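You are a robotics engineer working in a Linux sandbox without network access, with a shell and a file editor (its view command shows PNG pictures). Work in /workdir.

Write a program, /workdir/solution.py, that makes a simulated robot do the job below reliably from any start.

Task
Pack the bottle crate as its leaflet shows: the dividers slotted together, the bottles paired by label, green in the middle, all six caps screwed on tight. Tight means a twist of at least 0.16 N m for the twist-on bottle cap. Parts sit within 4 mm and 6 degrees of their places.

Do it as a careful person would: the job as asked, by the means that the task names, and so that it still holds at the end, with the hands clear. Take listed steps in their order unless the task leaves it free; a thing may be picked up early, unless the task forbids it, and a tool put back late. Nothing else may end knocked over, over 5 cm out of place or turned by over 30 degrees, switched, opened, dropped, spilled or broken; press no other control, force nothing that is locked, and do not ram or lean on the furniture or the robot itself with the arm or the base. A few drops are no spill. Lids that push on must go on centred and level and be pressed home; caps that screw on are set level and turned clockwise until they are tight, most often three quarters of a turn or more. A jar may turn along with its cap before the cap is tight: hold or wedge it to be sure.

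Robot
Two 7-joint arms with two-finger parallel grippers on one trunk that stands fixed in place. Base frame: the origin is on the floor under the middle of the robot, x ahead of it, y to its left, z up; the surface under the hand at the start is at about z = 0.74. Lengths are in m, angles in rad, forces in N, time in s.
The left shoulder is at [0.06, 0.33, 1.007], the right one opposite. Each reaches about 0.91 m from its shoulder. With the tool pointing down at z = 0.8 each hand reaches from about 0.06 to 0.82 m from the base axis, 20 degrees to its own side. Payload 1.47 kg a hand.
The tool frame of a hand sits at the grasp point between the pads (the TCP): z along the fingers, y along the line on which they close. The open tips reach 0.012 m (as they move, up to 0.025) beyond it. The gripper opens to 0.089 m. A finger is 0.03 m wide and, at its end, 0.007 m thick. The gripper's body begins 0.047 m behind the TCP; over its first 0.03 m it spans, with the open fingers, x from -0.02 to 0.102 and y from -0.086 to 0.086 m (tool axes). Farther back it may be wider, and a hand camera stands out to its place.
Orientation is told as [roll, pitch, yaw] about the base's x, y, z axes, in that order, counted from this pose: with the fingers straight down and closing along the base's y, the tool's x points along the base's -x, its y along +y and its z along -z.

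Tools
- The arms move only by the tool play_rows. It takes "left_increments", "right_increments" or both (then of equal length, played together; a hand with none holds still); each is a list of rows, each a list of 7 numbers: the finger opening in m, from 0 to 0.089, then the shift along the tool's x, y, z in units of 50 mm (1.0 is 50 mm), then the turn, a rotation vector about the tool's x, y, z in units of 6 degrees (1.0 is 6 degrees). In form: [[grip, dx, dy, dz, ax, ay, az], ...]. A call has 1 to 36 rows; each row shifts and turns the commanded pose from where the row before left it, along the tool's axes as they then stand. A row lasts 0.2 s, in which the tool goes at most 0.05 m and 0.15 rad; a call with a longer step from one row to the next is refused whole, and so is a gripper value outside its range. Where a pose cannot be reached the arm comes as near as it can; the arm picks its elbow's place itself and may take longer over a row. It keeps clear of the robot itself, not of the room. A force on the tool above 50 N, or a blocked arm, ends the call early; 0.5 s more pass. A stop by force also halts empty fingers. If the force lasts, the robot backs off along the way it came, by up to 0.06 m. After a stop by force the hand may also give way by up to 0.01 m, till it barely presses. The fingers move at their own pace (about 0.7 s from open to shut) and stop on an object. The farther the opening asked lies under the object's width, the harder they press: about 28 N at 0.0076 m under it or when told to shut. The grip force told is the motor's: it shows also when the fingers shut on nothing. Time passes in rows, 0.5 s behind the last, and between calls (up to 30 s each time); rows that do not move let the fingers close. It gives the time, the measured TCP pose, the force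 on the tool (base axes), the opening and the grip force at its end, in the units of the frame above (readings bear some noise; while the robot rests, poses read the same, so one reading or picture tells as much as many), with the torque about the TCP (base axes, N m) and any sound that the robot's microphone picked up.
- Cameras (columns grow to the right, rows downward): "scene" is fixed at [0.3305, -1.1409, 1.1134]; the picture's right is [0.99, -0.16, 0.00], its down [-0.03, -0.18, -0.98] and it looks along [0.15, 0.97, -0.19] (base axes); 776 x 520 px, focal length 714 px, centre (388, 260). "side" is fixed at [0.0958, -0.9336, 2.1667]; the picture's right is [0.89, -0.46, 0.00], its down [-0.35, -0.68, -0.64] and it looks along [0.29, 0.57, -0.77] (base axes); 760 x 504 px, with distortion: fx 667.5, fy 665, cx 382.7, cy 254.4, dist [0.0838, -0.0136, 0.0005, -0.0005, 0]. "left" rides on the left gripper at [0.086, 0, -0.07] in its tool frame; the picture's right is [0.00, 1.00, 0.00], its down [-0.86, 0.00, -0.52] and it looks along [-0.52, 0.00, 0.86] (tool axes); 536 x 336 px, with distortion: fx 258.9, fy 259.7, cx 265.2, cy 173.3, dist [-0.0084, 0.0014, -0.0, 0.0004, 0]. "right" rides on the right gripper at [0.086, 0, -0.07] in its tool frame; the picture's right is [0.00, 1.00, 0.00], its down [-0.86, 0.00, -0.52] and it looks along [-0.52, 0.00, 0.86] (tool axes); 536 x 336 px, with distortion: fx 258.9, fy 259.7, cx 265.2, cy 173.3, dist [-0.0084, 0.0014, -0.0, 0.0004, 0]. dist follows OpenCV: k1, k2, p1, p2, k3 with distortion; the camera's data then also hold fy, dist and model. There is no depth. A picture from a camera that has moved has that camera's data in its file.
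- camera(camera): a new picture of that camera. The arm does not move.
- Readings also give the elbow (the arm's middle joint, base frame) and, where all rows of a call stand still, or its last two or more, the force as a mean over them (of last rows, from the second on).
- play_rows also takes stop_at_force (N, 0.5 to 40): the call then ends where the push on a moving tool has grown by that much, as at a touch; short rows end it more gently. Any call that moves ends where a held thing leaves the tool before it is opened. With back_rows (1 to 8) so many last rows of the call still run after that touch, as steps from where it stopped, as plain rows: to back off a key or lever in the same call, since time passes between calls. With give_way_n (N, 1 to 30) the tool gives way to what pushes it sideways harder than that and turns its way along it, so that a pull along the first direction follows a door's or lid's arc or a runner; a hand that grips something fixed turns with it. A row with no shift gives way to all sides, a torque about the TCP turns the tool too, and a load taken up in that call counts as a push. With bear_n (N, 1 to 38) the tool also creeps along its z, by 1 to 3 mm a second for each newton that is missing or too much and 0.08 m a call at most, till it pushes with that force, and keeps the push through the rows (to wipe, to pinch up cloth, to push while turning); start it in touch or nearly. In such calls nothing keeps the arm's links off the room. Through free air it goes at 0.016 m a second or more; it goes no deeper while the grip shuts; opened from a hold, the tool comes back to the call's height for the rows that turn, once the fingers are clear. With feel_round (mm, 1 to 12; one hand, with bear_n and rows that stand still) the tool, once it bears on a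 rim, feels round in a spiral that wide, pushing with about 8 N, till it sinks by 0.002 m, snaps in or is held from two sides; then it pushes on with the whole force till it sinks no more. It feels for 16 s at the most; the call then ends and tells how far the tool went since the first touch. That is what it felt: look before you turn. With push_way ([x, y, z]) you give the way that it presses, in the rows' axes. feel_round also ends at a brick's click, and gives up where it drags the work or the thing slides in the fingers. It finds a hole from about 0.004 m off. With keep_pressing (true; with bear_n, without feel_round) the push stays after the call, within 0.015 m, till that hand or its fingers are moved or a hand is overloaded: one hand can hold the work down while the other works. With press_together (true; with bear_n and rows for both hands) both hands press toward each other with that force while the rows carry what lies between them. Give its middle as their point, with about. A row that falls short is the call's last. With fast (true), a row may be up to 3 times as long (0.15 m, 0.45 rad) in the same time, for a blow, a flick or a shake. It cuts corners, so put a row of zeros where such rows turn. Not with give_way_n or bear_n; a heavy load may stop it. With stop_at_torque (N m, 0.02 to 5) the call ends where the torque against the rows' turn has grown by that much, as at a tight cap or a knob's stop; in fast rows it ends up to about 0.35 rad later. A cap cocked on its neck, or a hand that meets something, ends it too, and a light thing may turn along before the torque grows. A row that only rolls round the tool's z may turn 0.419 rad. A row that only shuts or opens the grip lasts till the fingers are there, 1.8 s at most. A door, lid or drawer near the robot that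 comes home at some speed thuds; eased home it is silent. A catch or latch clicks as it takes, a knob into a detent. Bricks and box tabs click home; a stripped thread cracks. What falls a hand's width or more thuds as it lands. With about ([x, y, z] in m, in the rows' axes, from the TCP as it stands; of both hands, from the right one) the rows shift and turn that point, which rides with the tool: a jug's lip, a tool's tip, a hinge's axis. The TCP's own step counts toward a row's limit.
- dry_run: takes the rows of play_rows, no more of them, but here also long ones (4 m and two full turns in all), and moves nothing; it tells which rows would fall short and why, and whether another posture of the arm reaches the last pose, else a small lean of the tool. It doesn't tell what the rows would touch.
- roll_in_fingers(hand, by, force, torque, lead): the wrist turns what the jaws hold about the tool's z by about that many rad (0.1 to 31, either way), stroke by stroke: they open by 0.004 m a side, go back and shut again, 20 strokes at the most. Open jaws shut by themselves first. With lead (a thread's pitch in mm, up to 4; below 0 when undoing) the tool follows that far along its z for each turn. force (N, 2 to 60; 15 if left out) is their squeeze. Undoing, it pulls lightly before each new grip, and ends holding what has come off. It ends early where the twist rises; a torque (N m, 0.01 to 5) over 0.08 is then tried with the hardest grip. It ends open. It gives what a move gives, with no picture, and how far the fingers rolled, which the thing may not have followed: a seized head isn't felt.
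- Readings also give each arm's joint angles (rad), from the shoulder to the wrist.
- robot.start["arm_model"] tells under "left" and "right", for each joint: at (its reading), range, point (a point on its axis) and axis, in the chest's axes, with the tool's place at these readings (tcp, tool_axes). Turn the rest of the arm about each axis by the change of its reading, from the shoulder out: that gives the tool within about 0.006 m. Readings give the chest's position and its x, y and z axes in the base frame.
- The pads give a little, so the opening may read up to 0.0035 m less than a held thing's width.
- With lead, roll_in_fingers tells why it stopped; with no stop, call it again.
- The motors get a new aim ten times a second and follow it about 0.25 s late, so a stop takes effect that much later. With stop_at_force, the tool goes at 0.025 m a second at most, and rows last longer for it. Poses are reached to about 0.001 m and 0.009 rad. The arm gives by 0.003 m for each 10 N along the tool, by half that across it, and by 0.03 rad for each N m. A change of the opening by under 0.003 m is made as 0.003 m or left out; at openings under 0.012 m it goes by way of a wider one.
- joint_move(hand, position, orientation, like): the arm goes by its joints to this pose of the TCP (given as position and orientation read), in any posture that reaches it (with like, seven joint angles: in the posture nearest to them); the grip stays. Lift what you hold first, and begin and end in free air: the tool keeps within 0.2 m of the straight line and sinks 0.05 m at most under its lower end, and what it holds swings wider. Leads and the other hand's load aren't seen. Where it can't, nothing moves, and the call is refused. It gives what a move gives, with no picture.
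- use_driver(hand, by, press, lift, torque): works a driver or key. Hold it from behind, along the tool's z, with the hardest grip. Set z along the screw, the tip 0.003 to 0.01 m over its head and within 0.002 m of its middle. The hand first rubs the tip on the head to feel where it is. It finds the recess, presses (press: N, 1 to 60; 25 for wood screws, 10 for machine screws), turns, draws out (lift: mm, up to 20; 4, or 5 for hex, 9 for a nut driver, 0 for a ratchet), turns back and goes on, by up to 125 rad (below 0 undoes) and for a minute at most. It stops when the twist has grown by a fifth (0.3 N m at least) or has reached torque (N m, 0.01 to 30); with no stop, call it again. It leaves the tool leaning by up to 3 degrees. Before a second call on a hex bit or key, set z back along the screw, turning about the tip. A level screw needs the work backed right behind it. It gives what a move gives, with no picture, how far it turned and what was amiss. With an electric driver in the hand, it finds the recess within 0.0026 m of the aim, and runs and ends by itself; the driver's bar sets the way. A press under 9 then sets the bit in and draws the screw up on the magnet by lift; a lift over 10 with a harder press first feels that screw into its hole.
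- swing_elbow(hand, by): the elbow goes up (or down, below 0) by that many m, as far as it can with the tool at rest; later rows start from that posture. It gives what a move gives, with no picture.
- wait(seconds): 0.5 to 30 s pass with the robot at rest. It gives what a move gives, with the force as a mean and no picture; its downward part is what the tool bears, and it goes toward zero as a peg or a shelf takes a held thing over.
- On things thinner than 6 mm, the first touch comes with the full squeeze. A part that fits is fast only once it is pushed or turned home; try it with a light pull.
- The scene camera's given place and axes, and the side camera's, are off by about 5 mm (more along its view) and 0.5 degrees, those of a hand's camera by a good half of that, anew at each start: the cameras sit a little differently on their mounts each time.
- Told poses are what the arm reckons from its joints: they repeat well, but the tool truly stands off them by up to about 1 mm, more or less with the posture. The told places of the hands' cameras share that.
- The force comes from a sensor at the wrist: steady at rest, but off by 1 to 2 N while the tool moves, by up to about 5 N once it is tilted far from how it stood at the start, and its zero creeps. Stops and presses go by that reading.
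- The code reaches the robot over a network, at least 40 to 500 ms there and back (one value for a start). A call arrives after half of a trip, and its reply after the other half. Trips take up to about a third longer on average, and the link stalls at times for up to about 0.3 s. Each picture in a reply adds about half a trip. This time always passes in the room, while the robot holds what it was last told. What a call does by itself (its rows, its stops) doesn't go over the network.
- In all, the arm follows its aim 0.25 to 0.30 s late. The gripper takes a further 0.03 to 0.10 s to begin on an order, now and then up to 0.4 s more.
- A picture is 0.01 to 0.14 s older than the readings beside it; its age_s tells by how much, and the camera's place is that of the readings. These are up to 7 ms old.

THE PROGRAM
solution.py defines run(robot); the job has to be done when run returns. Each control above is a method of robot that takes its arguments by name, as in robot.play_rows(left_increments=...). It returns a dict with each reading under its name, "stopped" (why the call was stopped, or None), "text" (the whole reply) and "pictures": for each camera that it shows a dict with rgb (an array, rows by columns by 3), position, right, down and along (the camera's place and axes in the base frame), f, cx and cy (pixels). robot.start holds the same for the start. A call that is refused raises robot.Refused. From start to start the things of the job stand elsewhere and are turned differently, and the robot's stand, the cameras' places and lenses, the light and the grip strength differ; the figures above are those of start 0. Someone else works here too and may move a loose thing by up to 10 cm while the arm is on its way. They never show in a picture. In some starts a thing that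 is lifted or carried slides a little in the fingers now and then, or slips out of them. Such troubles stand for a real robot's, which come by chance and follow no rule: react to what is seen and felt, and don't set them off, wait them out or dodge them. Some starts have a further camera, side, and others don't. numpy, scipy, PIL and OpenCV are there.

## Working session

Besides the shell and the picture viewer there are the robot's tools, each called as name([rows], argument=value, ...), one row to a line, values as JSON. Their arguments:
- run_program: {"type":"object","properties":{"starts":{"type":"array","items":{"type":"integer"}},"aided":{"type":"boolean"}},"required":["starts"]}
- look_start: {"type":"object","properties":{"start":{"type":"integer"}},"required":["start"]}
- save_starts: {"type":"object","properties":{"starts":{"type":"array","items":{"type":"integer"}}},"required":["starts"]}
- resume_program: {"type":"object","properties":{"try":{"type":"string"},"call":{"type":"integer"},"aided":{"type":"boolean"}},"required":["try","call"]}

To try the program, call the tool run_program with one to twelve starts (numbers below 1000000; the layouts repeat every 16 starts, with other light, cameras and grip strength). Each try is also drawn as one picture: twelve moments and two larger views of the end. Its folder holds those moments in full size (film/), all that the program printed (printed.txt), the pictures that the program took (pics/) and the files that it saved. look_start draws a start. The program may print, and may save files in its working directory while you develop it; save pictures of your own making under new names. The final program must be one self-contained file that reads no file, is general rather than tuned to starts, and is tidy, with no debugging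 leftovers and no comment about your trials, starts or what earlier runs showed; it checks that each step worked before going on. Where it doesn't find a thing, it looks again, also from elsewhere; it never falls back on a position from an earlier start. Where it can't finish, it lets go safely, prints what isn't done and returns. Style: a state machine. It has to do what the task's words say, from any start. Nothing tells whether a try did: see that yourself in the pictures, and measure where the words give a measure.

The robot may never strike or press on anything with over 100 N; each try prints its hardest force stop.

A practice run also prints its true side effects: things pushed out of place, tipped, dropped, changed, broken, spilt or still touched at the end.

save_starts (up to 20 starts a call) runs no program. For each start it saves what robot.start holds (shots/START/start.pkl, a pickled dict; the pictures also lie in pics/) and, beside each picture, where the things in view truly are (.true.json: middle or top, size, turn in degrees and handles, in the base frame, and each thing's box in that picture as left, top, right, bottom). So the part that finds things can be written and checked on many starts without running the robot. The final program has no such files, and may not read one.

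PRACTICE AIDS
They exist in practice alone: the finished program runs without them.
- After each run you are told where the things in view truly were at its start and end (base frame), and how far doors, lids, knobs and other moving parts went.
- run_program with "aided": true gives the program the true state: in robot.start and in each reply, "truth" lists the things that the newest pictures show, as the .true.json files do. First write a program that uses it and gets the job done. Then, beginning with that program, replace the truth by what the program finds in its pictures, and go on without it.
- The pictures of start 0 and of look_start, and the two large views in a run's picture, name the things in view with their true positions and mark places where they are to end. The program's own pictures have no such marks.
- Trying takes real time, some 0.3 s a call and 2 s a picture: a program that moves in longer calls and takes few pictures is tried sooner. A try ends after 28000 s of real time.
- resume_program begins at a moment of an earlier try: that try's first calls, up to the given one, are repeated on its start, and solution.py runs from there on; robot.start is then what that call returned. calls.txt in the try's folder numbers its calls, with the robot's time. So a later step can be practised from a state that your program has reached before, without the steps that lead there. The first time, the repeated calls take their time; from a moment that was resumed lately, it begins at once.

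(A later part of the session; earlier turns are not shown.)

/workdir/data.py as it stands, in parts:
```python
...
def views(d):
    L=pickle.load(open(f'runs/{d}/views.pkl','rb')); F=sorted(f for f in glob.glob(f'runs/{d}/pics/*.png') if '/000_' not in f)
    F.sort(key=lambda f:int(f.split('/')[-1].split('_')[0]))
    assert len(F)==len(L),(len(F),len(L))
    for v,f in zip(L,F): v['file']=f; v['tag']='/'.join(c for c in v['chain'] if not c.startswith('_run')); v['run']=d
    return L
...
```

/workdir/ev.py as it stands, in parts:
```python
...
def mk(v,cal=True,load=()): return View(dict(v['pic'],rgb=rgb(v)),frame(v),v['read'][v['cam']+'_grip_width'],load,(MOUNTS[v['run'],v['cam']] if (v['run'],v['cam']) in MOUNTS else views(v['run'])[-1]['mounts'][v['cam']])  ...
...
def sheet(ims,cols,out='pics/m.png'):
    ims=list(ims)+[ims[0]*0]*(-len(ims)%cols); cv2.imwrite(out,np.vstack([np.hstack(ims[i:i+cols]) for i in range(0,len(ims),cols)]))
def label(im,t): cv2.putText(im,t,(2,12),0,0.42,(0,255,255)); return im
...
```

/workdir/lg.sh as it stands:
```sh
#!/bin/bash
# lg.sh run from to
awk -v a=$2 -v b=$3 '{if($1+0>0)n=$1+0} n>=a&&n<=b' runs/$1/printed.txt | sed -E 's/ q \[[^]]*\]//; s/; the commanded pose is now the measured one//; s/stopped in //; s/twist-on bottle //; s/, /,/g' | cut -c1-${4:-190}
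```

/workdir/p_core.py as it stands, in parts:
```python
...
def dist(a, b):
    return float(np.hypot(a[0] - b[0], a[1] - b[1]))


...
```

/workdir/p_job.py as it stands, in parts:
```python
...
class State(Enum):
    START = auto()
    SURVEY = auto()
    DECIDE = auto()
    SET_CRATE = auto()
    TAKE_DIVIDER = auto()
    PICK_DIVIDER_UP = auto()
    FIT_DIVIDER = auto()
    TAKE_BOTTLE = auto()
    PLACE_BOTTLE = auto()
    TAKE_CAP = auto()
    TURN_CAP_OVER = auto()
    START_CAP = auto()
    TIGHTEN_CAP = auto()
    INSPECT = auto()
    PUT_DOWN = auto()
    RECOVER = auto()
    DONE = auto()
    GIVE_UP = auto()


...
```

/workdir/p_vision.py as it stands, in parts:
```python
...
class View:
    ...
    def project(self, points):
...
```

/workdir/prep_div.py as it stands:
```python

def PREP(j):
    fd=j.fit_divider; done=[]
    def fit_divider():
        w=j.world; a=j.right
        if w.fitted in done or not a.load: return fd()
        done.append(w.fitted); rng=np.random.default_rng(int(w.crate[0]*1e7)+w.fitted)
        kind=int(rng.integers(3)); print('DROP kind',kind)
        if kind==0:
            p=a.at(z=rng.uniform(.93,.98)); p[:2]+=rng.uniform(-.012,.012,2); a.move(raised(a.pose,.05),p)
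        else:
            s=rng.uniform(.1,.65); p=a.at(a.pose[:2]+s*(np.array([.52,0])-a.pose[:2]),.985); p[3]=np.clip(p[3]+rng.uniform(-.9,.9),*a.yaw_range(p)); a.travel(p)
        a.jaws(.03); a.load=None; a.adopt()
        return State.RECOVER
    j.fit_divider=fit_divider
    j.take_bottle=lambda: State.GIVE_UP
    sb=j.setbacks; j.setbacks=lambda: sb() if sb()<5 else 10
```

run_program(starts=[0,1,2,3,4,5,6,7], aided=true)

```text
start 0: the program ran to its end; ended at 603 s after 269 calls; force stops 0; side effects: none; picture: runs/026_start0/film.png
truly, at the start (base frame, m): bottle crate middle [0.623, 0.091, 0.777], turned 93.0 degrees; long divider middle [0.755, -0.171, 0.779], turned -81.0 degrees; short divider middle [0.672, -0.184, 0.779], turned -81.0 degrees; short divider middle [0.713, -0.178, 0.779], turned -81.0 degrees; ripe mango bottle middle [0.75, 0.09, 0.814], turned -105.0 degrees; ripe mango bottle middle [0.591, 0.428, 0.814], turned 36.0 degrees; green mango bottle middle [0.497, 0.335, 0.814], turned -92.0 degrees; green mango bottle middle [0.854, 0.414, 0.814], turned 40.0 degrees; mango milk bottle middle [0.752, 0.371, 0.814], turned -166.0 degrees; mango milk bottle middle [0.625, 0.276, 0.814], turned -166.0 degrees; twist-on bottle cap middle [0.496, 0.071, 0.748], turned 113.0 degrees; twist-on bottle cap middle [0.459, -0.063, 0.748], turned 179.0 degrees; twist-on bottle cap middle [0.448, -0.202, 0.748], turned -39.0 degrees; twist-on bottle cap middle [0.559, -0.098, 0.748], turned -159.0 degrees; twist-on bottle cap middle [0.598, -0.165, 0.748], turned -94.0 degrees; twist-on bottle cap middle [0.566, -0.244, 0.748], turned -127.0 degrees
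truly, at the end (base frame, m): bottle crate middle [0.545, 0.047, 0.777], turned 163.0 degrees; long divider middle [0.611, -0.121, 0.754], turned -124.0 degrees; short divider middle [0.661, -0.186, 0.779], turned -81.0 degrees; short divider middle [0.703, -0.179, 0.779], turned -81.0 degrees; ripe mango bottle middle [0.75, 0.09, 0.814], turned -105.0 degrees; ripe mango bottle middle [0.591, 0.428, 0.814], turned 36.0 degrees; green mango bottle middle [0.497, 0.335, 0.814], turned -92.0 degrees; green mango bottle middle [0.854, 0.414, 0.814], turned 40.0 degrees; mango milk bottle middle [0.752, 0.371, 0.814], turned -166.0 degrees; mango milk bottle middle [0.625, 0.276, 0.814], turned -166.0 degrees; twist-on bottle cap middle [0.487, -0.135, 0.748], turned 19.0 degrees; twist-on bottle cap middle [0.459, -0.063, 0.748], turned 179.0 degrees; twist-on bottle cap middle [0.448, -0.202, 0.748], turned -39.0 degrees; twist-on bottle cap middle [0.559, -0.098, 0.748], turned -159.0 degrees; twist-on bottle cap middle [0.598, -0.165, 0.748], turned -94.0 degrees; twist-on bottle cap middle [0.566, -0.244, 0.748], turned -127.0 degrees
hands/park/swing R [0.5503, -0.4196, 1.0805] [0, 0, -135] F [0.7, 0.3, -0.6] T [-0.04, 0.11, 0.0] w 0.0888 0.0 q [-0.0, 0.1, -0.2, 1.6, 0.0, 1.4, -1.0] 
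Not done: 3 dividers to fit, 6 bottles to place, 6 caps to screw tight, and the last check.
                                                                                                                                                                                                                                                                                                                                                                                                                                                                                                                                                                                                                                                                                                                                                                                                                                                                                                                                                                                                                                                                                                                                                                                                                                                                                                                                                                                                                                                                                                                                                                                                                                                                                                                                                                                                                                                                                                                                                                                                                                                                                                                                                                                                                                                                                        troubles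 {0: 5} calls 269 pics 80 clock 602.6 real 466

start 1: the program ran to its end; ended at 300 s after 163 calls; force stops 0; side effects: none; picture: runs/026_start1/film.png
truly, at the start (base frame, m): bottle crate middle [0.612, 0.001, 0.777], turned -81.0 degrees; long divider middle [0.732, -0.265, 0.779], turned -90.0 degrees; short divider middle [0.648, -0.265, 0.779], turned -90.0 degrees; short divider middle [0.69, -0.265, 0.779], turned -90.0 degrees; ripe mango bottle middle [0.704, 0.169, 0.814], turned 155.0 degrees; ripe mango bottle middle [0.536, 0.355, 0.814], turned 169.0 degrees; green mango bottle middle [0.479, 0.159, 0.814], turned -1.0 degrees; green mango bottle middle [0.653, 0.351, 0.814], turned 103.0 degrees; mango milk bottle middle [0.766, 0.292, 0.814], turned 86.0 degrees; mango milk bottle middle [0.525, 0.245, 0.814], turned -121.0 degrees; twist-on bottle cap middle [0.461, -0.134, 0.748], turned -62.0 degrees; twist-on bottle cap middle [0.441, -0.256, 0.748], turned -165.0 degrees; twist-on bottle cap middle [0.482, -0.326, 0.748], turned 149.0 degrees; twist-on bottle cap middle [0.545, -0.182, 0.748], turned 24.0 degrees; twist-on bottle cap middle [0.565, -0.286, 0.748], turned -6.0 degrees; twist-on bottle cap middle [0.617, -0.374, 0.748], turned 78.0 degrees
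truly, at the end (base frame, m): bottle crate middle [0.564, -0.001, 0.777], turned 0.0 degrees; long divider middle [0.78, -0.271, 0.746], turned -91.0 degrees; short divider middle [0.647, -0.265, 0.779], turned -90.0 degrees; short divider middle [0.689, -0.265, 0.779], turned -90.0 degrees; ripe mango bottle middle [0.704, 0.169, 0.814], turned 155.0 degrees; ripe mango bottle middle [0.536, 0.355, 0.814], turned 169.0 degrees; green mango bottle middle [0.479, 0.159, 0.814], turned -1.0 degrees; green mango bottle middle [0.653, 0.351, 0.814], turned 103.0 degrees; mango milk bottle middle [0.766, 0.292, 0.814], turned 86.0 degrees; mango milk bottle middle [0.525, 0.245, 0.814], turned -121.0 degrees; twist-on bottle cap middle [0.461, -0.134, 0.748], turned -62.0 degrees; twist-on bottle cap middle [0.441, -0.256, 0.748], turned -165.0 degrees; twist-on bottle cap middle [0.482, -0.326, 0.748], turned 149.0 degrees; twist-on bottle cap middle [0.545, -0.182, 0.748], turned 24.0 degrees; twist-on bottle cap middle [0.565, -0.286, 0.748], turned -6.0 degrees; twist-on bottle cap middle [0.617, -0.374, 0.748], turned 78.0 degrees
ar_hands/park/swing R [0.5503, -0.42, 1.0794] [0, 0, -135] F [0.0, 0.1, -0.5] T [0.0, 0.0, -0.01] w 0.0888 0.1 q [-0.3, 0.1, 0.2, 1.6, -0.0, 1.4, -1.0] 
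Not done: 3 dividers to fit, 6 bottles to place, 6 caps to screw tight, and the last check.
                                                                                                                                                                                                                                                                                                                                                                                                                                                                                                                                                                                                                                                                                                                                                                                                                                                                                                                                                                                                                                                                                                                                                                                                                                                                                                                                                                                                                                                                                                                                                                                                                                                                                                                                                                                                                                                                                                                                                                                                                                                                                                                                                                                                                                                                                        troubles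 {0: 5} calls 163 pics 45 clock 300.4 real 245

start 2: the program ran to its end; ended at 609 s after 297 calls; force stops 0; side effects: none; picture: runs/026_start2/film.png
truly, at the start (base frame, m): bottle crate middle [0.696, 0.019, 0.777], turned -102.0 degrees; long divider middle [0.782, -0.215, 0.779], turned -90.0 degrees; short divider middle [0.698, -0.215, 0.779], turned -90.0 degrees; short divider middle [0.74, -0.215, 0.779], turned -90.0 degrees; ripe mango bottle middle [0.772, 0.22, 0.814], turned -172.0 degrees; ripe mango bottle middle [0.558, 0.408, 0.814], turned 172.0 degrees; green mango bottle middle [0.555, 0.326, 0.814], turned -27.0 degrees; green mango bottle middle [0.926, 0.35, 0.814], turned 45.0 degrees; mango milk bottle middle [0.681, 0.332, 0.814], turned 27.0 degrees; mango milk bottle middle [0.535, 0.192, 0.814], turned -106.0 degrees; twist-on bottle cap middle [0.477, -0.075, 0.748], turned -172.0 degrees; twist-on bottle cap middle [0.546, -0.195, 0.748], turned -68.0 degrees; twist-on bottle cap middle [0.511, -0.311, 0.748], turned -106.0 degrees; twist-on bottle cap middle [0.516, 0.06, 0.748], turned -179.0 degrees; twist-on bottle cap middle [0.634, -0.201, 0.748], turned 101.0 degrees; twist-on bottle cap middle [0.591, -0.28, 0.748], turned 45.0 degrees
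truly, at the end (base frame, m): bottle crate middle [0.571, 0.0, 0.777], turned -180.0 degrees; long divider middle [0.57, -0.001, 0.779], turned 0.0 degrees; short divider middle [0.667, -0.215, 0.779], turned -89.0 degrees; short divider middle [0.779, -0.124, 0.741], turned -12.0 degrees; ripe mango bottle middle [0.772, 0.22, 0.814], turned -172.0 degrees; ripe mango bottle middle [0.558, 0.408, 0.814], turned 172.0 degrees; green mango bottle middle [0.555, 0.326, 0.814], turned -27.0 degrees; green mango bottle middle [0.926, 0.35, 0.814], turned 45.0 degrees; mango milk bottle middle [0.681, 0.332, 0.814], turned 27.0 degrees; mango milk bottle middle [0.535, 0.192, 0.814], turned -106.0 degrees; twist-on bottle cap middle [0.486, -0.142, 0.748], turned -173.0 degrees; twist-on bottle cap middle [0.546, -0.195, 0.748], turned -68.0 degrees; twist-on bottle cap middle [0.511, -0.311, 0.748], turned -106.0 degrees; twist-on bottle cap middle [0.595, -0.144, 0.748], turned 50.0 degrees; twist-on bottle cap middle [0.628, -0.202, 0.748], turned 101.0 degrees; twist-on bottle cap middle [0.591, -0.28, 0.748], turned 45.0 degrees
k/swing R [0.5501, -0.4196, 1.0806] [0, 0, -135] F [-0.5, -0.3, 0.1] T [0.05, -0.09, -0.01] w 0.0887 0.1 q [-0.3, 0.1, 0.2, 1.6, -0.0, 1.4, -1.0] 
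Not done: 2 dividers to fit, 6 bottles to place, 6 caps to screw tight, and the last check.
                                                                                                                                                                                                                                                                                                                                                                                                                                                                                                                                                                                                                                                                                                                                                                                                                                                                                                                                                                                                                                                                                                                                                                                                                                                                                                                                                                                                                                                                                                                                                                                                                                                                                                                                                                                                                                                                                                                                                                                                                                                                                                                                                                                                                                                                                        troubles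 {0: 1, 1: 5} calls 297 pics 69 clock 608.7 real 475

start 3: the program ran to its end; ended at 402 s after 181 calls; force stops 0; side effects: none; picture: runs/026_start3/film.png
truly, at the start (base frame, m): bottle crate middle [0.644, 0.041, 0.777], turned -90.0 degrees; long divider middle [0.76, -0.207, 0.779], turned -89.0 degrees; short divider middle [0.676, -0.208, 0.779], turned -89.0 degrees; short divider middle [0.718, -0.207, 0.779], turned -89.0 degrees; ripe mango bottle middle [0.744, 0.216, 0.814], turned 110.0 degrees; ripe mango bottle middle [0.473, 0.275, 0.814], turned 150.0 degrees; green mango bottle middle [0.566, 0.324, 0.814], turned -46.0 degrees; green mango bottle middle [0.751, 0.406, 0.814], turned -44.0 degrees; mango milk bottle middle [0.635, 0.211, 0.814], turned 38.0 degrees; mango milk bottle middle [0.451, 0.095, 0.814], turned -179.0 degrees; twist-on bottle cap middle [0.479, -0.151, 0.748], turned -145.0 degrees; twist-on bottle cap middle [0.454, -0.233, 0.748], turned 71.0 degrees; twist-on bottle cap middle [0.453, -0.303, 0.748], turned -53.0 degrees; twist-on bottle cap middle [0.601, -0.121, 0.748], turned -142.0 degrees; twist-on bottle cap middle [0.6, -0.189, 0.748], turned -86.0 degrees; twist-on bottle cap middle [0.592, -0.266, 0.748], turned 106.0 degrees
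truly, at the end (base frame, m): bottle crate middle [0.561, 0.015, 0.777], turned 0.0 degrees; long divider middle [0.758, -0.191, 0.767], turned -97.0 degrees; short divider middle [0.667, -0.208, 0.779], turned -90.0 degrees; short divider middle [0.708, -0.207, 0.779], turned -90.0 degrees; ripe mango bottle middle [0.744, 0.216, 0.814], turned 110.0 degrees; ripe mango bottle middle [0.473, 0.275, 0.814], turned 150.0 degrees; green mango bottle middle [0.566, 0.324, 0.814], turned -46.0 degrees; green mango bottle middle [0.751, 0.406, 0.814], turned -44.0 degrees; mango milk bottle middle [0.635, 0.211, 0.814], turned 38.0 degrees; mango milk bottle middle [0.471, 0.177, 0.814], turned 174.0 degrees; twist-on bottle cap middle [0.479, -0.151, 0.748], turned -145.0 degrees; twist-on bottle cap middle [0.454, -0.233, 0.748], turned 71.0 degrees; twist-on bottle cap middle [0.453, -0.303, 0.748], turned -53.0 degrees; twist-on bottle cap middle [0.601, -0.121, 0.748], turned -142.0 degrees; twist-on bottle cap middle [0.6, -0.189, 0.748], turned -86.0 degrees; twist-on bottle cap middle [0.592, -0.266, 0.748], turned 106.0 degrees
nds/park/swing R [0.5496, -0.4199, 1.0805] [0, 0, -135] F [0.1, 0.1, -0.4] T [-0.01, 0.01, -0.01] w 0.0888 0.1 q [-0.3, 0.1, 0.1, 1.6, -0.0, 1.4, -1.0] 
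Not done: 3 dividers to fit, 6 bottles to place, 6 caps to screw tight, and the last check.
                                                                                                                                                                                                                                                                                                                                                                                                                                                                                                                                                                                                                                                                                                                                                                                                                                                                                                                                                                                                                                                                                                                                                                                                                                                                                                                                                                                                                                                                                                                                                                                                                                                                                                                                                                                                                                                                                                                                                                                                                                                                                                                                                                                                                                                                                        troubles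 {0: 5} calls 181 pics 47 clock 401.7 real 302

start 4: the program ran to its end; ended at 387 s after 220 calls; force stops 0; side effects: none; picture: runs/026_start4/film.png
truly, at the start (base frame, m): bottle crate middle [0.537, 0.0, 0.777], turned -96.0 degrees; long divider middle [0.645, -0.298, 0.779], turned -88.0 degrees; short divider middle [0.561, -0.301, 0.779], turned -88.0 degrees; short divider middle [0.603, -0.299, 0.779], turned -88.0 degrees; ripe mango bottle middle [0.627, 0.187, 0.814], turned -64.0 degrees; ripe mango bottle middle [0.432, 0.377, 0.814], turned 8.0 degrees; green mango bottle middle [0.367, 0.13, 0.814], turned -2.0 degrees; green mango bottle middle [0.741, 0.326, 0.814], turned 8.0 degrees; mango milk bottle middle [0.545, 0.287, 0.814], turned -176.0 degrees; mango milk bottle middle [0.465, 0.164, 0.814], turned -155.0 degrees; twist-on bottle cap middle [0.361, -0.024, 0.748], turned 110.0 degrees; twist-on bottle cap middle [0.376, -0.249, 0.748], turned -18.0 degrees; twist-on bottle cap middle [0.355, -0.361, 0.748], turned -68.0 degrees; twist-on bottle cap middle [0.563, -0.177, 0.748], turned 1.0 degrees; twist-on bottle cap middle [0.487, -0.245, 0.748], turned -21.0 degrees; twist-on bottle cap middle [0.42, -0.365, 0.748], turned -172.0 degrees
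truly, at the end (base frame, m): bottle crate middle [0.552, 0.055, 0.777], turned 179.0 degrees; long divider middle [0.589, -0.201, 0.783], turned -58.0 degrees; short divider middle [0.561, -0.301, 0.779], turned -88.0 degrees; short divider middle [0.602, -0.3, 0.779], turned -88.0 degrees; ripe mango bottle middle [0.627, 0.187, 0.814], turned -64.0 degrees; ripe mango bottle middle [0.432, 0.377, 0.814], turned 8.0 degrees; green mango bottle middle [0.367, 0.13, 0.814], turned -2.0 degrees; green mango bottle middle [0.741, 0.326, 0.814], turned 8.0 degrees; mango milk bottle middle [0.545, 0.287, 0.814], turned -176.0 degrees; mango milk bottle middle [0.465, 0.164, 0.814], turned -155.0 degrees; twist-on bottle cap middle [0.361, -0.024, 0.748], turned 110.0 degrees; twist-on bottle cap middle [0.376, -0.249, 0.748], turned -18.0 degrees; twist-on bottle cap middle [0.355, -0.361, 0.748], turned -68.0 degrees; twist-on bottle cap middle [0.563, -0.178, 0.748], turned 1.0 degrees; twist-on bottle cap middle [0.487, -0.245, 0.748], turned -21.0 degrees; twist-on bottle cap middle [0.42, -0.365, 0.748], turned -172.0 degrees
ds/park/swing R [0.5497, -0.4196, 1.0807] [0, 0, -135] F [-0.4, 1.1, 0.4] T [-0.16, -0.05, -0.01] w 0.0885 0.1 q [-0.0, 0.1, -0.2, 1.6, 0.0, 1.4, -1.0] 
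Not done: 3 dividers to fit, 6 bottles to place, 6 caps to screw tight, and the last check.
                                                                                                                                                                                                                                                                                                                                                                                                                                                                                                                                                                                                                                                                                                                                                                                                                                                                                                                                                                                                                                                                                                                                                                                                                                                                                                                                                                                                                                                                                                                                                                                                                                                                                                                                                                                                                                                                                                                                                                                                                                                                                                                                                                                                                                                                                        troubles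 {0: 5} calls 220 pics 77 clock 386.6 real 322

start 5: the program ran to its end; ended at 534 s after 238 calls; force stops 0; side effects: none; picture: runs/026_start5/film.png
truly, at the start (base frame, m): bottle crate middle [0.569, 0.004, 0.777], turned -96.0 degrees; long divider middle [0.697, -0.24, 0.779], turned -77.0 degrees; short divider middle [0.616, -0.26, 0.779], turned -77.0 degrees; short divider middle [0.657, -0.25, 0.779], turned -77.0 degrees; ripe mango bottle middle [0.674, 0.169, 0.814], turned 69.0 degrees; ripe mango bottle middle [0.502, 0.347, 0.814], turned -26.0 degrees; green mango bottle middle [0.42, 0.247, 0.814], turned 4.0 degrees; green mango bottle middle [0.854, 0.313, 0.814], turned -1.0 degrees; mango milk bottle middle [0.62, 0.285, 0.814], turned 166.0 degrees; mango milk bottle middle [0.43, 0.07, 0.814], turned 43.0 degrees; twist-on bottle cap middle [0.412, -0.144, 0.748], turned 52.0 degrees; twist-on bottle cap middle [0.414, -0.256, 0.748], turned -92.0 degrees; twist-on bottle cap middle [0.427, -0.344, 0.748], turned -77.0 degrees; twist-on bottle cap middle [0.527, -0.167, 0.748], turned -62.0 degrees; twist-on bottle cap middle [0.47, -0.246, 0.748], turned 93.0 degrees; twist-on bottle cap middle [0.527, -0.371, 0.748], turned -109.0 degrees
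truly, at the end (base frame, m): bottle crate middle [0.57, -0.017, 0.777], turned -162.0 degrees; long divider middle [0.571, -0.016, 0.779], turned -162.0 degrees; short divider middle [0.614, -0.261, 0.779], turned -76.0 degrees; short divider middle [0.652, -0.226, 0.764], turned 110.0 degrees; ripe mango bottle middle [0.674, 0.169, 0.814], turned 69.0 degrees; ripe mango bottle middle [0.502, 0.347, 0.814], turned -26.0 degrees; green mango bottle middle [0.42, 0.247, 0.814], turned 4.0 degrees; green mango bottle middle [0.854, 0.313, 0.814], turned -1.0 degrees; mango milk bottle middle [0.62, 0.285, 0.814], turned 166.0 degrees; mango milk bottle middle [0.43, 0.07, 0.814], turned 43.0 degrees; twist-on bottle cap middle [0.412, -0.144, 0.748], turned 52.0 degrees; twist-on bottle cap middle [0.414, -0.256, 0.748], turned -92.0 degrees; twist-on bottle cap middle [0.427, -0.344, 0.748], turned -77.0 degrees; twist-on bottle cap middle [0.527, -0.167, 0.748], turned -62.0 degrees; twist-on bottle cap middle [0.47, -0.246, 0.748], turned 93.0 degrees; twist-on bottle cap middle [0.527, -0.371, 0.748], turned -109.0 degrees
park/swing R [0.5498, -0.4201, 1.0797] [0, 0, -135] F [0.1, 0.7, 0.4] T [-0.11, 0.01, 0.01] w 0.0887 0.1 q [-0.3, 0.1, 0.1, 1.6, -0.0, 1.4, -1.0] 
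Not done: 2 dividers to fit, 6 bottles to place, 6 caps to screw tight, and the last check.
                                                                                                                                                                                                                                                                                                                                                                                                                                                                                                                                                                                                                                                                                                                                                                                                                                                                                                                                                                                                                                                                                                                                                                                                                                                                                                                                                                                                                                                                                                                                                                                                                                                                                                                                                                                                                                                                                                                                                                                                                                                                                                                                                                                                                                                                                        troubles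 {0: 1, 1: 5} calls 238 pics 56 clock 534.3 real 409

start 6: the program ran to its end; ended at 563 s after 274 calls; force stops 0; side effects: none; picture: runs/026_start6/film.png
truly, at the start (base frame, m): bottle crate middle [0.607, 0.037, 0.777], turned -75.0 degrees; long divider middle [0.693, -0.258, 0.779], turned -91.0 degrees; short divider middle [0.609, -0.256, 0.779], turned -91.0 degrees; short divider middle [0.651, -0.257, 0.779], turned -91.0 degrees; ripe mango bottle middle [0.631, 0.221, 0.814], turned -158.0 degrees; ripe mango bottle middle [0.557, 0.409, 0.814], turned -25.0 degrees; green mango bottle middle [0.435, 0.313, 0.814], turned -25.0 degrees; green mango bottle middle [0.757, 0.338, 0.814], turned -23.0 degrees; mango milk bottle middle [0.586, 0.316, 0.814], turned -47.0 degrees; mango milk bottle middle [0.501, 0.223, 0.814], turned 133.0 degrees; twist-on bottle cap middle [0.414, 0.084, 0.748], turned -149.0 degrees; twist-on bottle cap middle [0.412, -0.163, 0.748], turned 48.0 degrees; twist-on bottle cap middle [0.438, -0.295, 0.748], turned -108.0 degrees; twist-on bottle cap middle [0.63, -0.125, 0.748], turned -118.0 degrees; twist-on bottle cap middle [0.549, -0.12, 0.748], turned -88.0 degrees; twist-on bottle cap middle [0.516, -0.195, 0.748], turned -9.0 degrees
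truly, at the end (base frame, m): bottle crate middle [0.556, 0.016, 0.777], turned 0.0 degrees; long divider middle [0.555, 0.016, 0.779], turned -180.0 degrees; short divider middle [0.609, -0.256, 0.779], turned -91.0 degrees; short divider middle [0.634, -0.1, 0.754], turned 5.0 degrees; ripe mango bottle middle [0.631, 0.221, 0.814], turned -158.0 degrees; ripe mango bottle middle [0.557, 0.409, 0.814], turned -25.0 degrees; green mango bottle middle [0.435, 0.313, 0.814], turned -25.0 degrees; green mango bottle middle [0.757, 0.338, 0.814], turned -23.0 degrees; mango milk bottle middle [0.586, 0.316, 0.814], turned -47.0 degrees; mango milk bottle middle [0.501, 0.223, 0.814], turned 133.0 degrees; twist-on bottle cap middle [0.423, 0.165, 0.748], turned 129.0 degrees; twist-on bottle cap middle [0.412, -0.163, 0.748], turned 48.0 degrees; twist-on bottle cap middle [0.438, -0.295, 0.748], turned -108.0 degrees; twist-on bottle cap middle [0.63, -0.125, 0.748], turned -118.0 degrees; twist-on bottle cap middle [0.547, -0.122, 0.748], turned -88.0 degrees; twist-on bottle cap middle [0.516, -0.195, 0.748], turned -9.0 degrees
ark/swing R [0.5502, -0.4196, 1.0803] [0, 0, -135] F [1.1, -0.2, -0.3] T [0.02, 0.18, 0.01] w 0.0885 0.0 q [-0.4, 0.1, 0.2, 1.6, -0.0, 1.4, -1.0] 
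Not done: 2 dividers to fit, 6 bottles to place, 6 caps to screw tight, and the last check.
                                                                                                                                                                                                                                                                                                                                                                                                                                                                                                                                                                                                                                                                                                                                                                                                                                                                                                                                                                                                                                                                                                                                                                                                                                                                                                                                                                                                                                                                                                                                                                                                                                                                                                                                                                                                                                                                                                                                                                                                                                                                                                                                                                                                                                                                                        troubles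 {0: 2, 1: 5} calls 274 pics 73 clock 562.7 real 424

start 7: the program ran to its end; ended at 564 s after 307 calls; force stops 0; side effects: none; picture: runs/026_start7/film.png
truly, at the start (base frame, m): bottle crate middle [0.673, 0.116, 0.777], turned 6.0 degrees; long divider middle [0.746, -0.082, 0.779], turned -88.0 degrees; short divider middle [0.662, -0.085, 0.779], turned -88.0 degrees; short divider middle [0.704, -0.083, 0.779], turned -88.0 degrees; ripe mango bottle middle [0.687, 0.37, 0.814], turned 29.0 degrees; ripe mango bottle middle [0.632, 0.489, 0.814], turned 87.0 degrees; green mango bottle middle [0.552, 0.411, 0.814], turned 81.0 degrees; green mango bottle middle [0.778, 0.51, 0.814], turned -110.0 degrees; mango milk bottle middle [0.847, 0.41, 0.814], turned -83.0 degrees; mango milk bottle middle [0.542, 0.289, 0.814], turned 42.0 degrees; twist-on bottle cap middle [0.456, -0.042, 0.748], turned -117.0 degrees; twist-on bottle cap middle [0.451, -0.123, 0.748], turned -94.0 degrees; twist-on bottle cap middle [0.457, -0.255, 0.748], turned -137.0 degrees; twist-on bottle cap middle [0.461, 0.154, 0.748], turned 109.0 degrees; twist-on bottle cap middle [0.593, -0.091, 0.748], turned 122.0 degrees; twist-on bottle cap middle [0.568, -0.215, 0.748], turned -162.0 degrees
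truly, at the end (base frame, m): bottle crate middle [0.55, 0.031, 0.777], turned 17.0 degrees; long divider middle [0.716, -0.095, 0.767], turned -88.0 degrees; short divider middle [0.534, 0.048, 0.749], turned -163.0 degrees; short divider middle [0.675, -0.084, 0.779], turned -87.0 degrees; ripe mango bottle middle [0.687, 0.37, 0.814], turned 29.0 degrees; ripe mango bottle middle [0.632, 0.489, 0.814], turned 87.0 degrees; green mango bottle middle [0.552, 0.411, 0.814], turned 81.0 degrees; green mango bottle middle [0.778, 0.51, 0.814], turned -110.0 degrees; mango milk bottle middle [0.847, 0.41, 0.814], turned -83.0 degrees; mango milk bottle middle [0.542, 0.289, 0.814], turned 42.0 degrees; twist-on bottle cap middle [0.532, -0.145, 0.748], turned -99.0 degrees; twist-on bottle cap middle [0.451, -0.123, 0.748], turned -94.0 degrees; twist-on bottle cap middle [0.457, -0.255, 0.748], turned -137.0 degrees; twist-on bottle cap middle [0.461, 0.154, 0.748], turned 109.0 degrees; twist-on bottle cap middle [0.593, -0.091, 0.748], turned 122.0 degrees; twist-on bottle cap middle [0.568, -0.215, 0.748], turned -162.0 degrees
rk/swing R [0.5502, -0.4199, 1.0803] [0, 0, -135] F [-0.5, 0.3, 0.0] T [-0.05, -0.07, 0.01] w 0.0759 0.1 q [-0.2, 0.1, 0.1, 1.6, -0.0, 1.4, -1.0] 
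Not done: 2 dividers to fit, 6 bottles to place, 6 caps to screw tight, and the last check.
                                                                                                                                                                                                                                                                                                                                                                                                                                                                                                                                                                                                                                                                                                                                                                                                                                                                                                                                                                                                                                                                                                                                                                                                                                                                                                                                                                                                                                                                                                                                                                                                                                                                                                                                                                                                                                                                                                                                                                                                                                                                                                                                                                                                                                                                                        troubles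 {0: 2, 1: 5} calls 307 pics 80 clock 564.1 real 433
```

```bash
cd /workdir; for i in 0 1 2 3 4 5 6 7; do echo "== $i: $(grep -E '^[A-Z_]+: |^DROP|pick_divider_up/jaws|pass_divider/jaws' runs/026_start$i/printed.txt | sed -E 's/^([0-9]+) [0-9]+ [a-z_\/]*(pass|up)[a-z_]*\/jaws ([LR]).* w ([0-9.]+) .*/\1 \2 \3 \4/; s/PICK_DIVIDER_UP/P/; s/TAKE_DIVIDER/T/; s/the //g' | cut -c1-48 | uniq | tr '\n' '|')"; done; cat > t1.py <<'E'
from ev import *
ims=[]
for i in range(8):
    r=f'026_start{i}'; V=views(r); T=open(f'runs/{r}/printed.txt').read().split('\n'); ns=[int(T[k+1].split()[0]) for k,l in enumerate(T) if l.startswith('DROP')]
    for n in ns[:2]:
        vs=[v for v in V if v['n']>n and v['tag']=='survey/look_down'][:6]
        D=[t for v in vs for t in v['truth'] if 'divider' in t['name'] and t['tilt']>4]
        if not D: continue
        c=np.array(D[0]['centre']); v=min(vs,key=lambda v:dist(v['pic']['position'],c)); p=mk(v).project(c)
        im=cv2.getRectSubPix(rgb(v)[...,::-1].copy(),(170,170),(float(p[0]),float(p[1]))); ims.append(label(cv2.resize(im,None,fx=1.7,fy=1.7,interpolation=cv2.INTER_CUBIC),f"{i} n{n} {c} {D[0]['tilt']}"))
sheet(ims,4)
E
python t1.py
```

```text
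== 0: DROP kind 2|P: no hand can get at dropped divider|
== 1: DROP kind 0|P: no hand can get at dropped divider|
== 2: DROP kind 2|163 up L 0.0617|172 pass R 0.0031|173 pass L 0.0887|DROP kind 2|P: no hand can get at dropped divider|
== 3: DROP kind 1|P: no hand can get at dropped divider|
== 4: DROP kind 2|SURVEY: not found: rack|
== 5: DROP kind 1|103 up R 0.0615|113 pass L 0.0032|114 pass R 0.0887|DROP kind 2|P: no hand can get at dropped divider|
== 6: SET_CRATE: cap is not seen|DROP kind 0|DROP kind 1|P: no hand can get at dropped divider|
== 7: DROP kind 0|SURVEY: not found: rack|T: fingers met something on their way down|P: fingers met something on their way down|
```

View /workdir/pics/m.png

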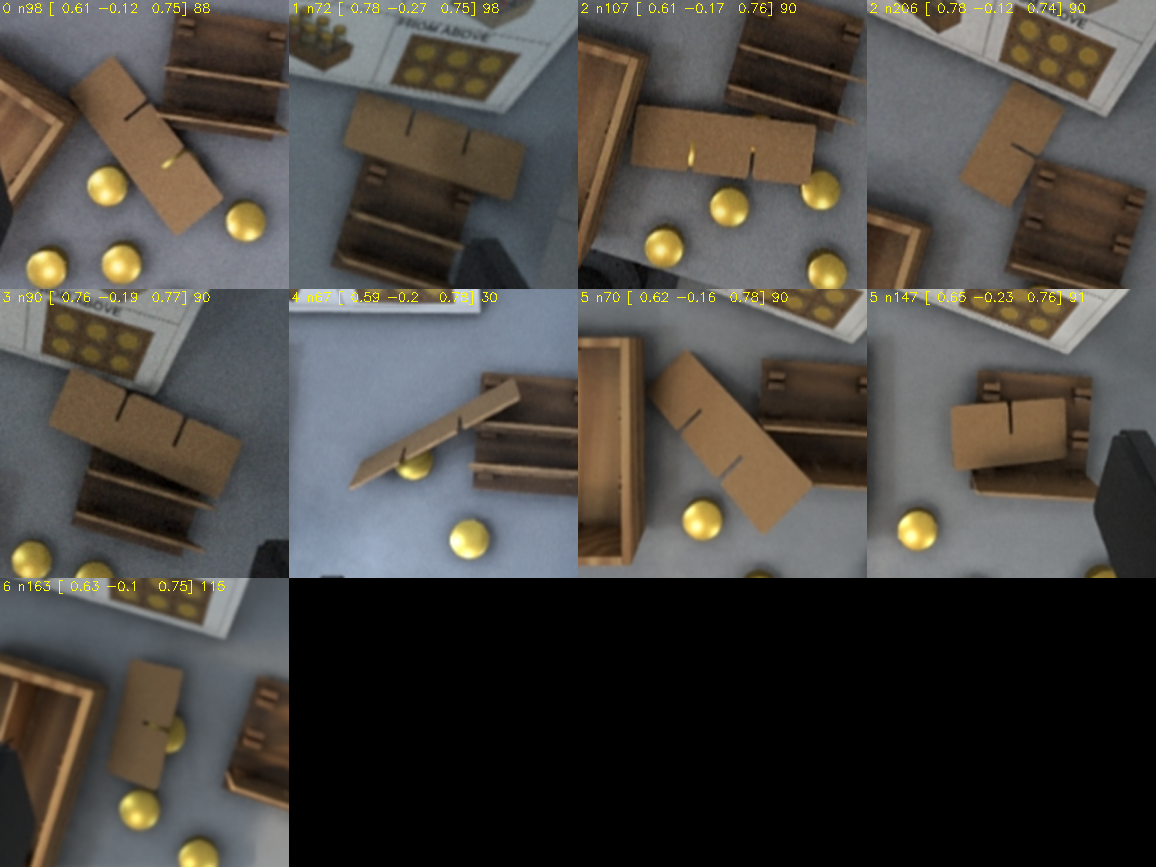

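```bash
cd /workdir && head -c 700 ev_stock.py; echo; grep -h "FIT .* divider in the fingers" runs/02*/printed.txt | grep -oE "sup [0-9.]+" | sort | uniq -c | tr -s ' \n' ' '; echo; grep -h "FIT rack" runs/02[13]*/printed.txt runs/019*/printed.txt | grep -oE "sup [0-9.]+" | sort | uniq -c | head -8 | tr -s ' \n' ' '; grep -E "FIT (rack|long)" runs/026_start7/printed.txt | cut -c1-100; grep -h "FIT .* bottle in the fingers" runs/0*/printed.txt | grep -oE "sup [0-9.]+" | sort | uniq -c | tr -s ' \n' ' '; ./lg.sh 026_start5 100 118 170 | cut -d' ' -f1,3-
```

```text
# first-round survey on logged runs: missing, worst error, weakest support, worst candidate rank
from ev import *
exec(open('p_job.py').read())
class R: start=pickle.load(open('shots/7/start.pkl','rb'))
for run in [r for r in RUNS if any(a in r for a in sys.argv[1:])]:
    V=views(run)[:6]; X=[mk(v) for v in V]; j=Job(R); j.eyes.mounts=dict(left=0,right=0); m=j.take_stock(X); w=j.world
    T=[t for v in V for t in v['truth'] or [] if t['name'] in KIND]
    if m-{'cap'}: print(run[4:],'MISSING',m); continue
    e=max(min([dist(t.xy,u['centre']) for u in T if KIND[u['name']]==t.kind] or [0]) for t in w.loose)
    s=lambda c:min(fit_thing(X,w,t,.008).support for t in w.loose if (t.kind=='cap')=
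 1 sup 0.42 1 sup 0.59 2 sup 0.60 2 sup 0.64 1 sup 0.65 2 sup 0.66 2 sup 0.68 3 sup 0.69 4 sup 0.70 1 sup 0.71 5 sup 0.72 2 sup 0.73 9 sup 0.74 4 sup 0.75 3 sup 0.76 3 sup 0.77 5 sup 0.78 4 sup 0.79 7 sup 0.80 3 sup 0.81 4 sup 0.82 5 sup 0.83 2 sup 0.84 1 sup 0.85 
 1 sup 0.67 4 sup 0.68 3 sup 0.69 1 sup 0.70 1 sup 0.74 3 sup 0.75 1 sup 0.76 3 sup 0.77    FIT rack [ 0.7039 -0.0838  0.0421] sup 0.91 doubt 0.17 short divider err [-0.1 -0.8]
   FIT rack [ 0.6765 -0.0854  0.0433] sup 0.90 doubt 0.18 short divider err [-0.5 -1.4]
   FIT rack [ 0.6765 -0.0851  3.1865] sup 0.66 doubt 0.22 short divider err [-0.5 -1.1]
   FIT long divider in the fingers [ 0.0109  0.0753 -0.0155] sup 0.42 doubt 0.72 
   FIT rack [ 0.676  -0.0854  3.1863] sup 0.75 doubt 0.20 short divider err [-0.  -1.4]
 1 sup 0.57 2 sup 0.69 1 sup 0.71 1 sup 0.76 1 sup 0.77 1 sup 0.81 1 sup 0.86 100 pick_divider_up/settle/move R [0.6271,-0.1495,0.8676] [0,28,63] F [0.5,0.5,0.6] T [-0.03,0.04,-0.03] w 0.0757 0.1 
101 pick_divider_up/land/move R [0.627,-0.1501,0.7878] [0,28,63] F [0.3,-0.1,0.4] T [0.05,0.03,-0.03] w 0.0757 0.0 
102 pick_divider_up/move R [0.627,-0.15,0.7902] [0,28,63] F [0.5,0.4,0.0] T [-0.05,0.07,-0.03] w 0.0757 0.1 
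103 pick_divider_up/jaws R [0.6272,-0.15,0.7905] [0,28,63] F [0.6,0.6,0.3] T [-0.05,0.06,-0.03] w 0.0615 23.1 
104 pick_divider_up/pass_divider/move R [0.6271,-0.1501,0.8049] [0,28,63] F [0.3,0.5,0.6] T [-0.01,0.02,-0.02] w 0.0615 23.3 
105 pick_divider_up/pass_divider/travel/move R [0.5905,-0.1456,1.0132] [0,6,-65] F [0.4,0.4,0.8] T [-0.07,0.05,0.01] w 0.0615 22.5 
106 pick_divider_up/pass_divider/travel/move R [0.5806,-0.1443,1.0303] [0,0,0] F [0.2,0.3,0.0] T [-0.04,0.02,0.0] w 0.0615 23.2 
107 pick_divider_up/pass_divider/face_inward/swing L [0.5198,0.3306,1.0506] [-46,90,44] F [-1.1,-0.5,-0.9] T [-0.13,-0.02,0.17] w 0.0887 0.0 
108 pick_divider_up/pass_divider/settle/move L [0.5192,-0.0602,1.0194] [173,90,-96] F [-1.1,-0.1,-0.6] T [-0.09,-0.01,0.19] w 0.04 0.1 
109 pick_divider_up/pass_divider/settle/move L [0.5195,-0.0594,1.0207] [-90,90,1] F [-1.4,-0.5,-0.8] T [-0.11,-0.01,0.22] w 0.04 0.1 
110 pick_divider_up/pass_divider/settle/move L [0.5203,-0.06,1.0196] [-168,90,-77] F [-1.0,-0.5,-0.9] T [-0.13,-0.01,0.17] w 0.04 0.0 
111 pick_divider_up/pass_divider/roll L [0.5206,-0.0605,1.0199] [90,0,180] F [-1.2,-0.3,-0.8] T [-0.12,-0.01,0.19] w 0.04 0.1 
112 pick_divider_up/pass_divider/blocked/<genexpr>/move R [0.5805,-0.0951,1.0303] [0,0,0] F [0.1,0.2,0.5] T [-0.05,-0.01,0.0] w 0.0615 22.9 
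113 pick_divider_up/pass_divider/jaws L [0.5204,-0.0608,1.0201] [90,0,180] F [-1.1,-0.6,-0.2] T [-0.26,-0.12,0.16] w 0.0032 20.1 
114 pick_divider_up/pass_divider/jaws R [0.5804,-0.0949,1.0301] [0,0,0] F [0.1,0.4,0.4] T [-0.06,0.01,-0.01] w 0.0887 0.0 
115 pick_divider_up/pass_divider/move R [0.58,-0.0945,1.0907] [0,0,0] F [0.3,0.3,0.0] T [-0.05,0.03,-0.01] w 0.0887 0.1 
116 pick_divider_up/pass_divider/park/travel/move R [0.5506,-0.4207,1.0805] [0,0,-28] F [0.3,0.2,0.5] T [-0.02,0.03,0.0] w 0.0887 0.1 
117 pick_divider_up/pass_divider/park/swing R [0.5501,-0.4203,1.0804] [0,0,-135] F [0.2,0.3,1.0] T [-0.05,0.02,-0.01] w 0.0887 0.1 
118 pick_divider_up/pass_divider/park/travel/move L [0.548,0.4196,1.0803] [0,0,89] F [-0.3,0.2,0.3] T [-0.03,-0.06,0.02] w 0.0029 20.5 
```

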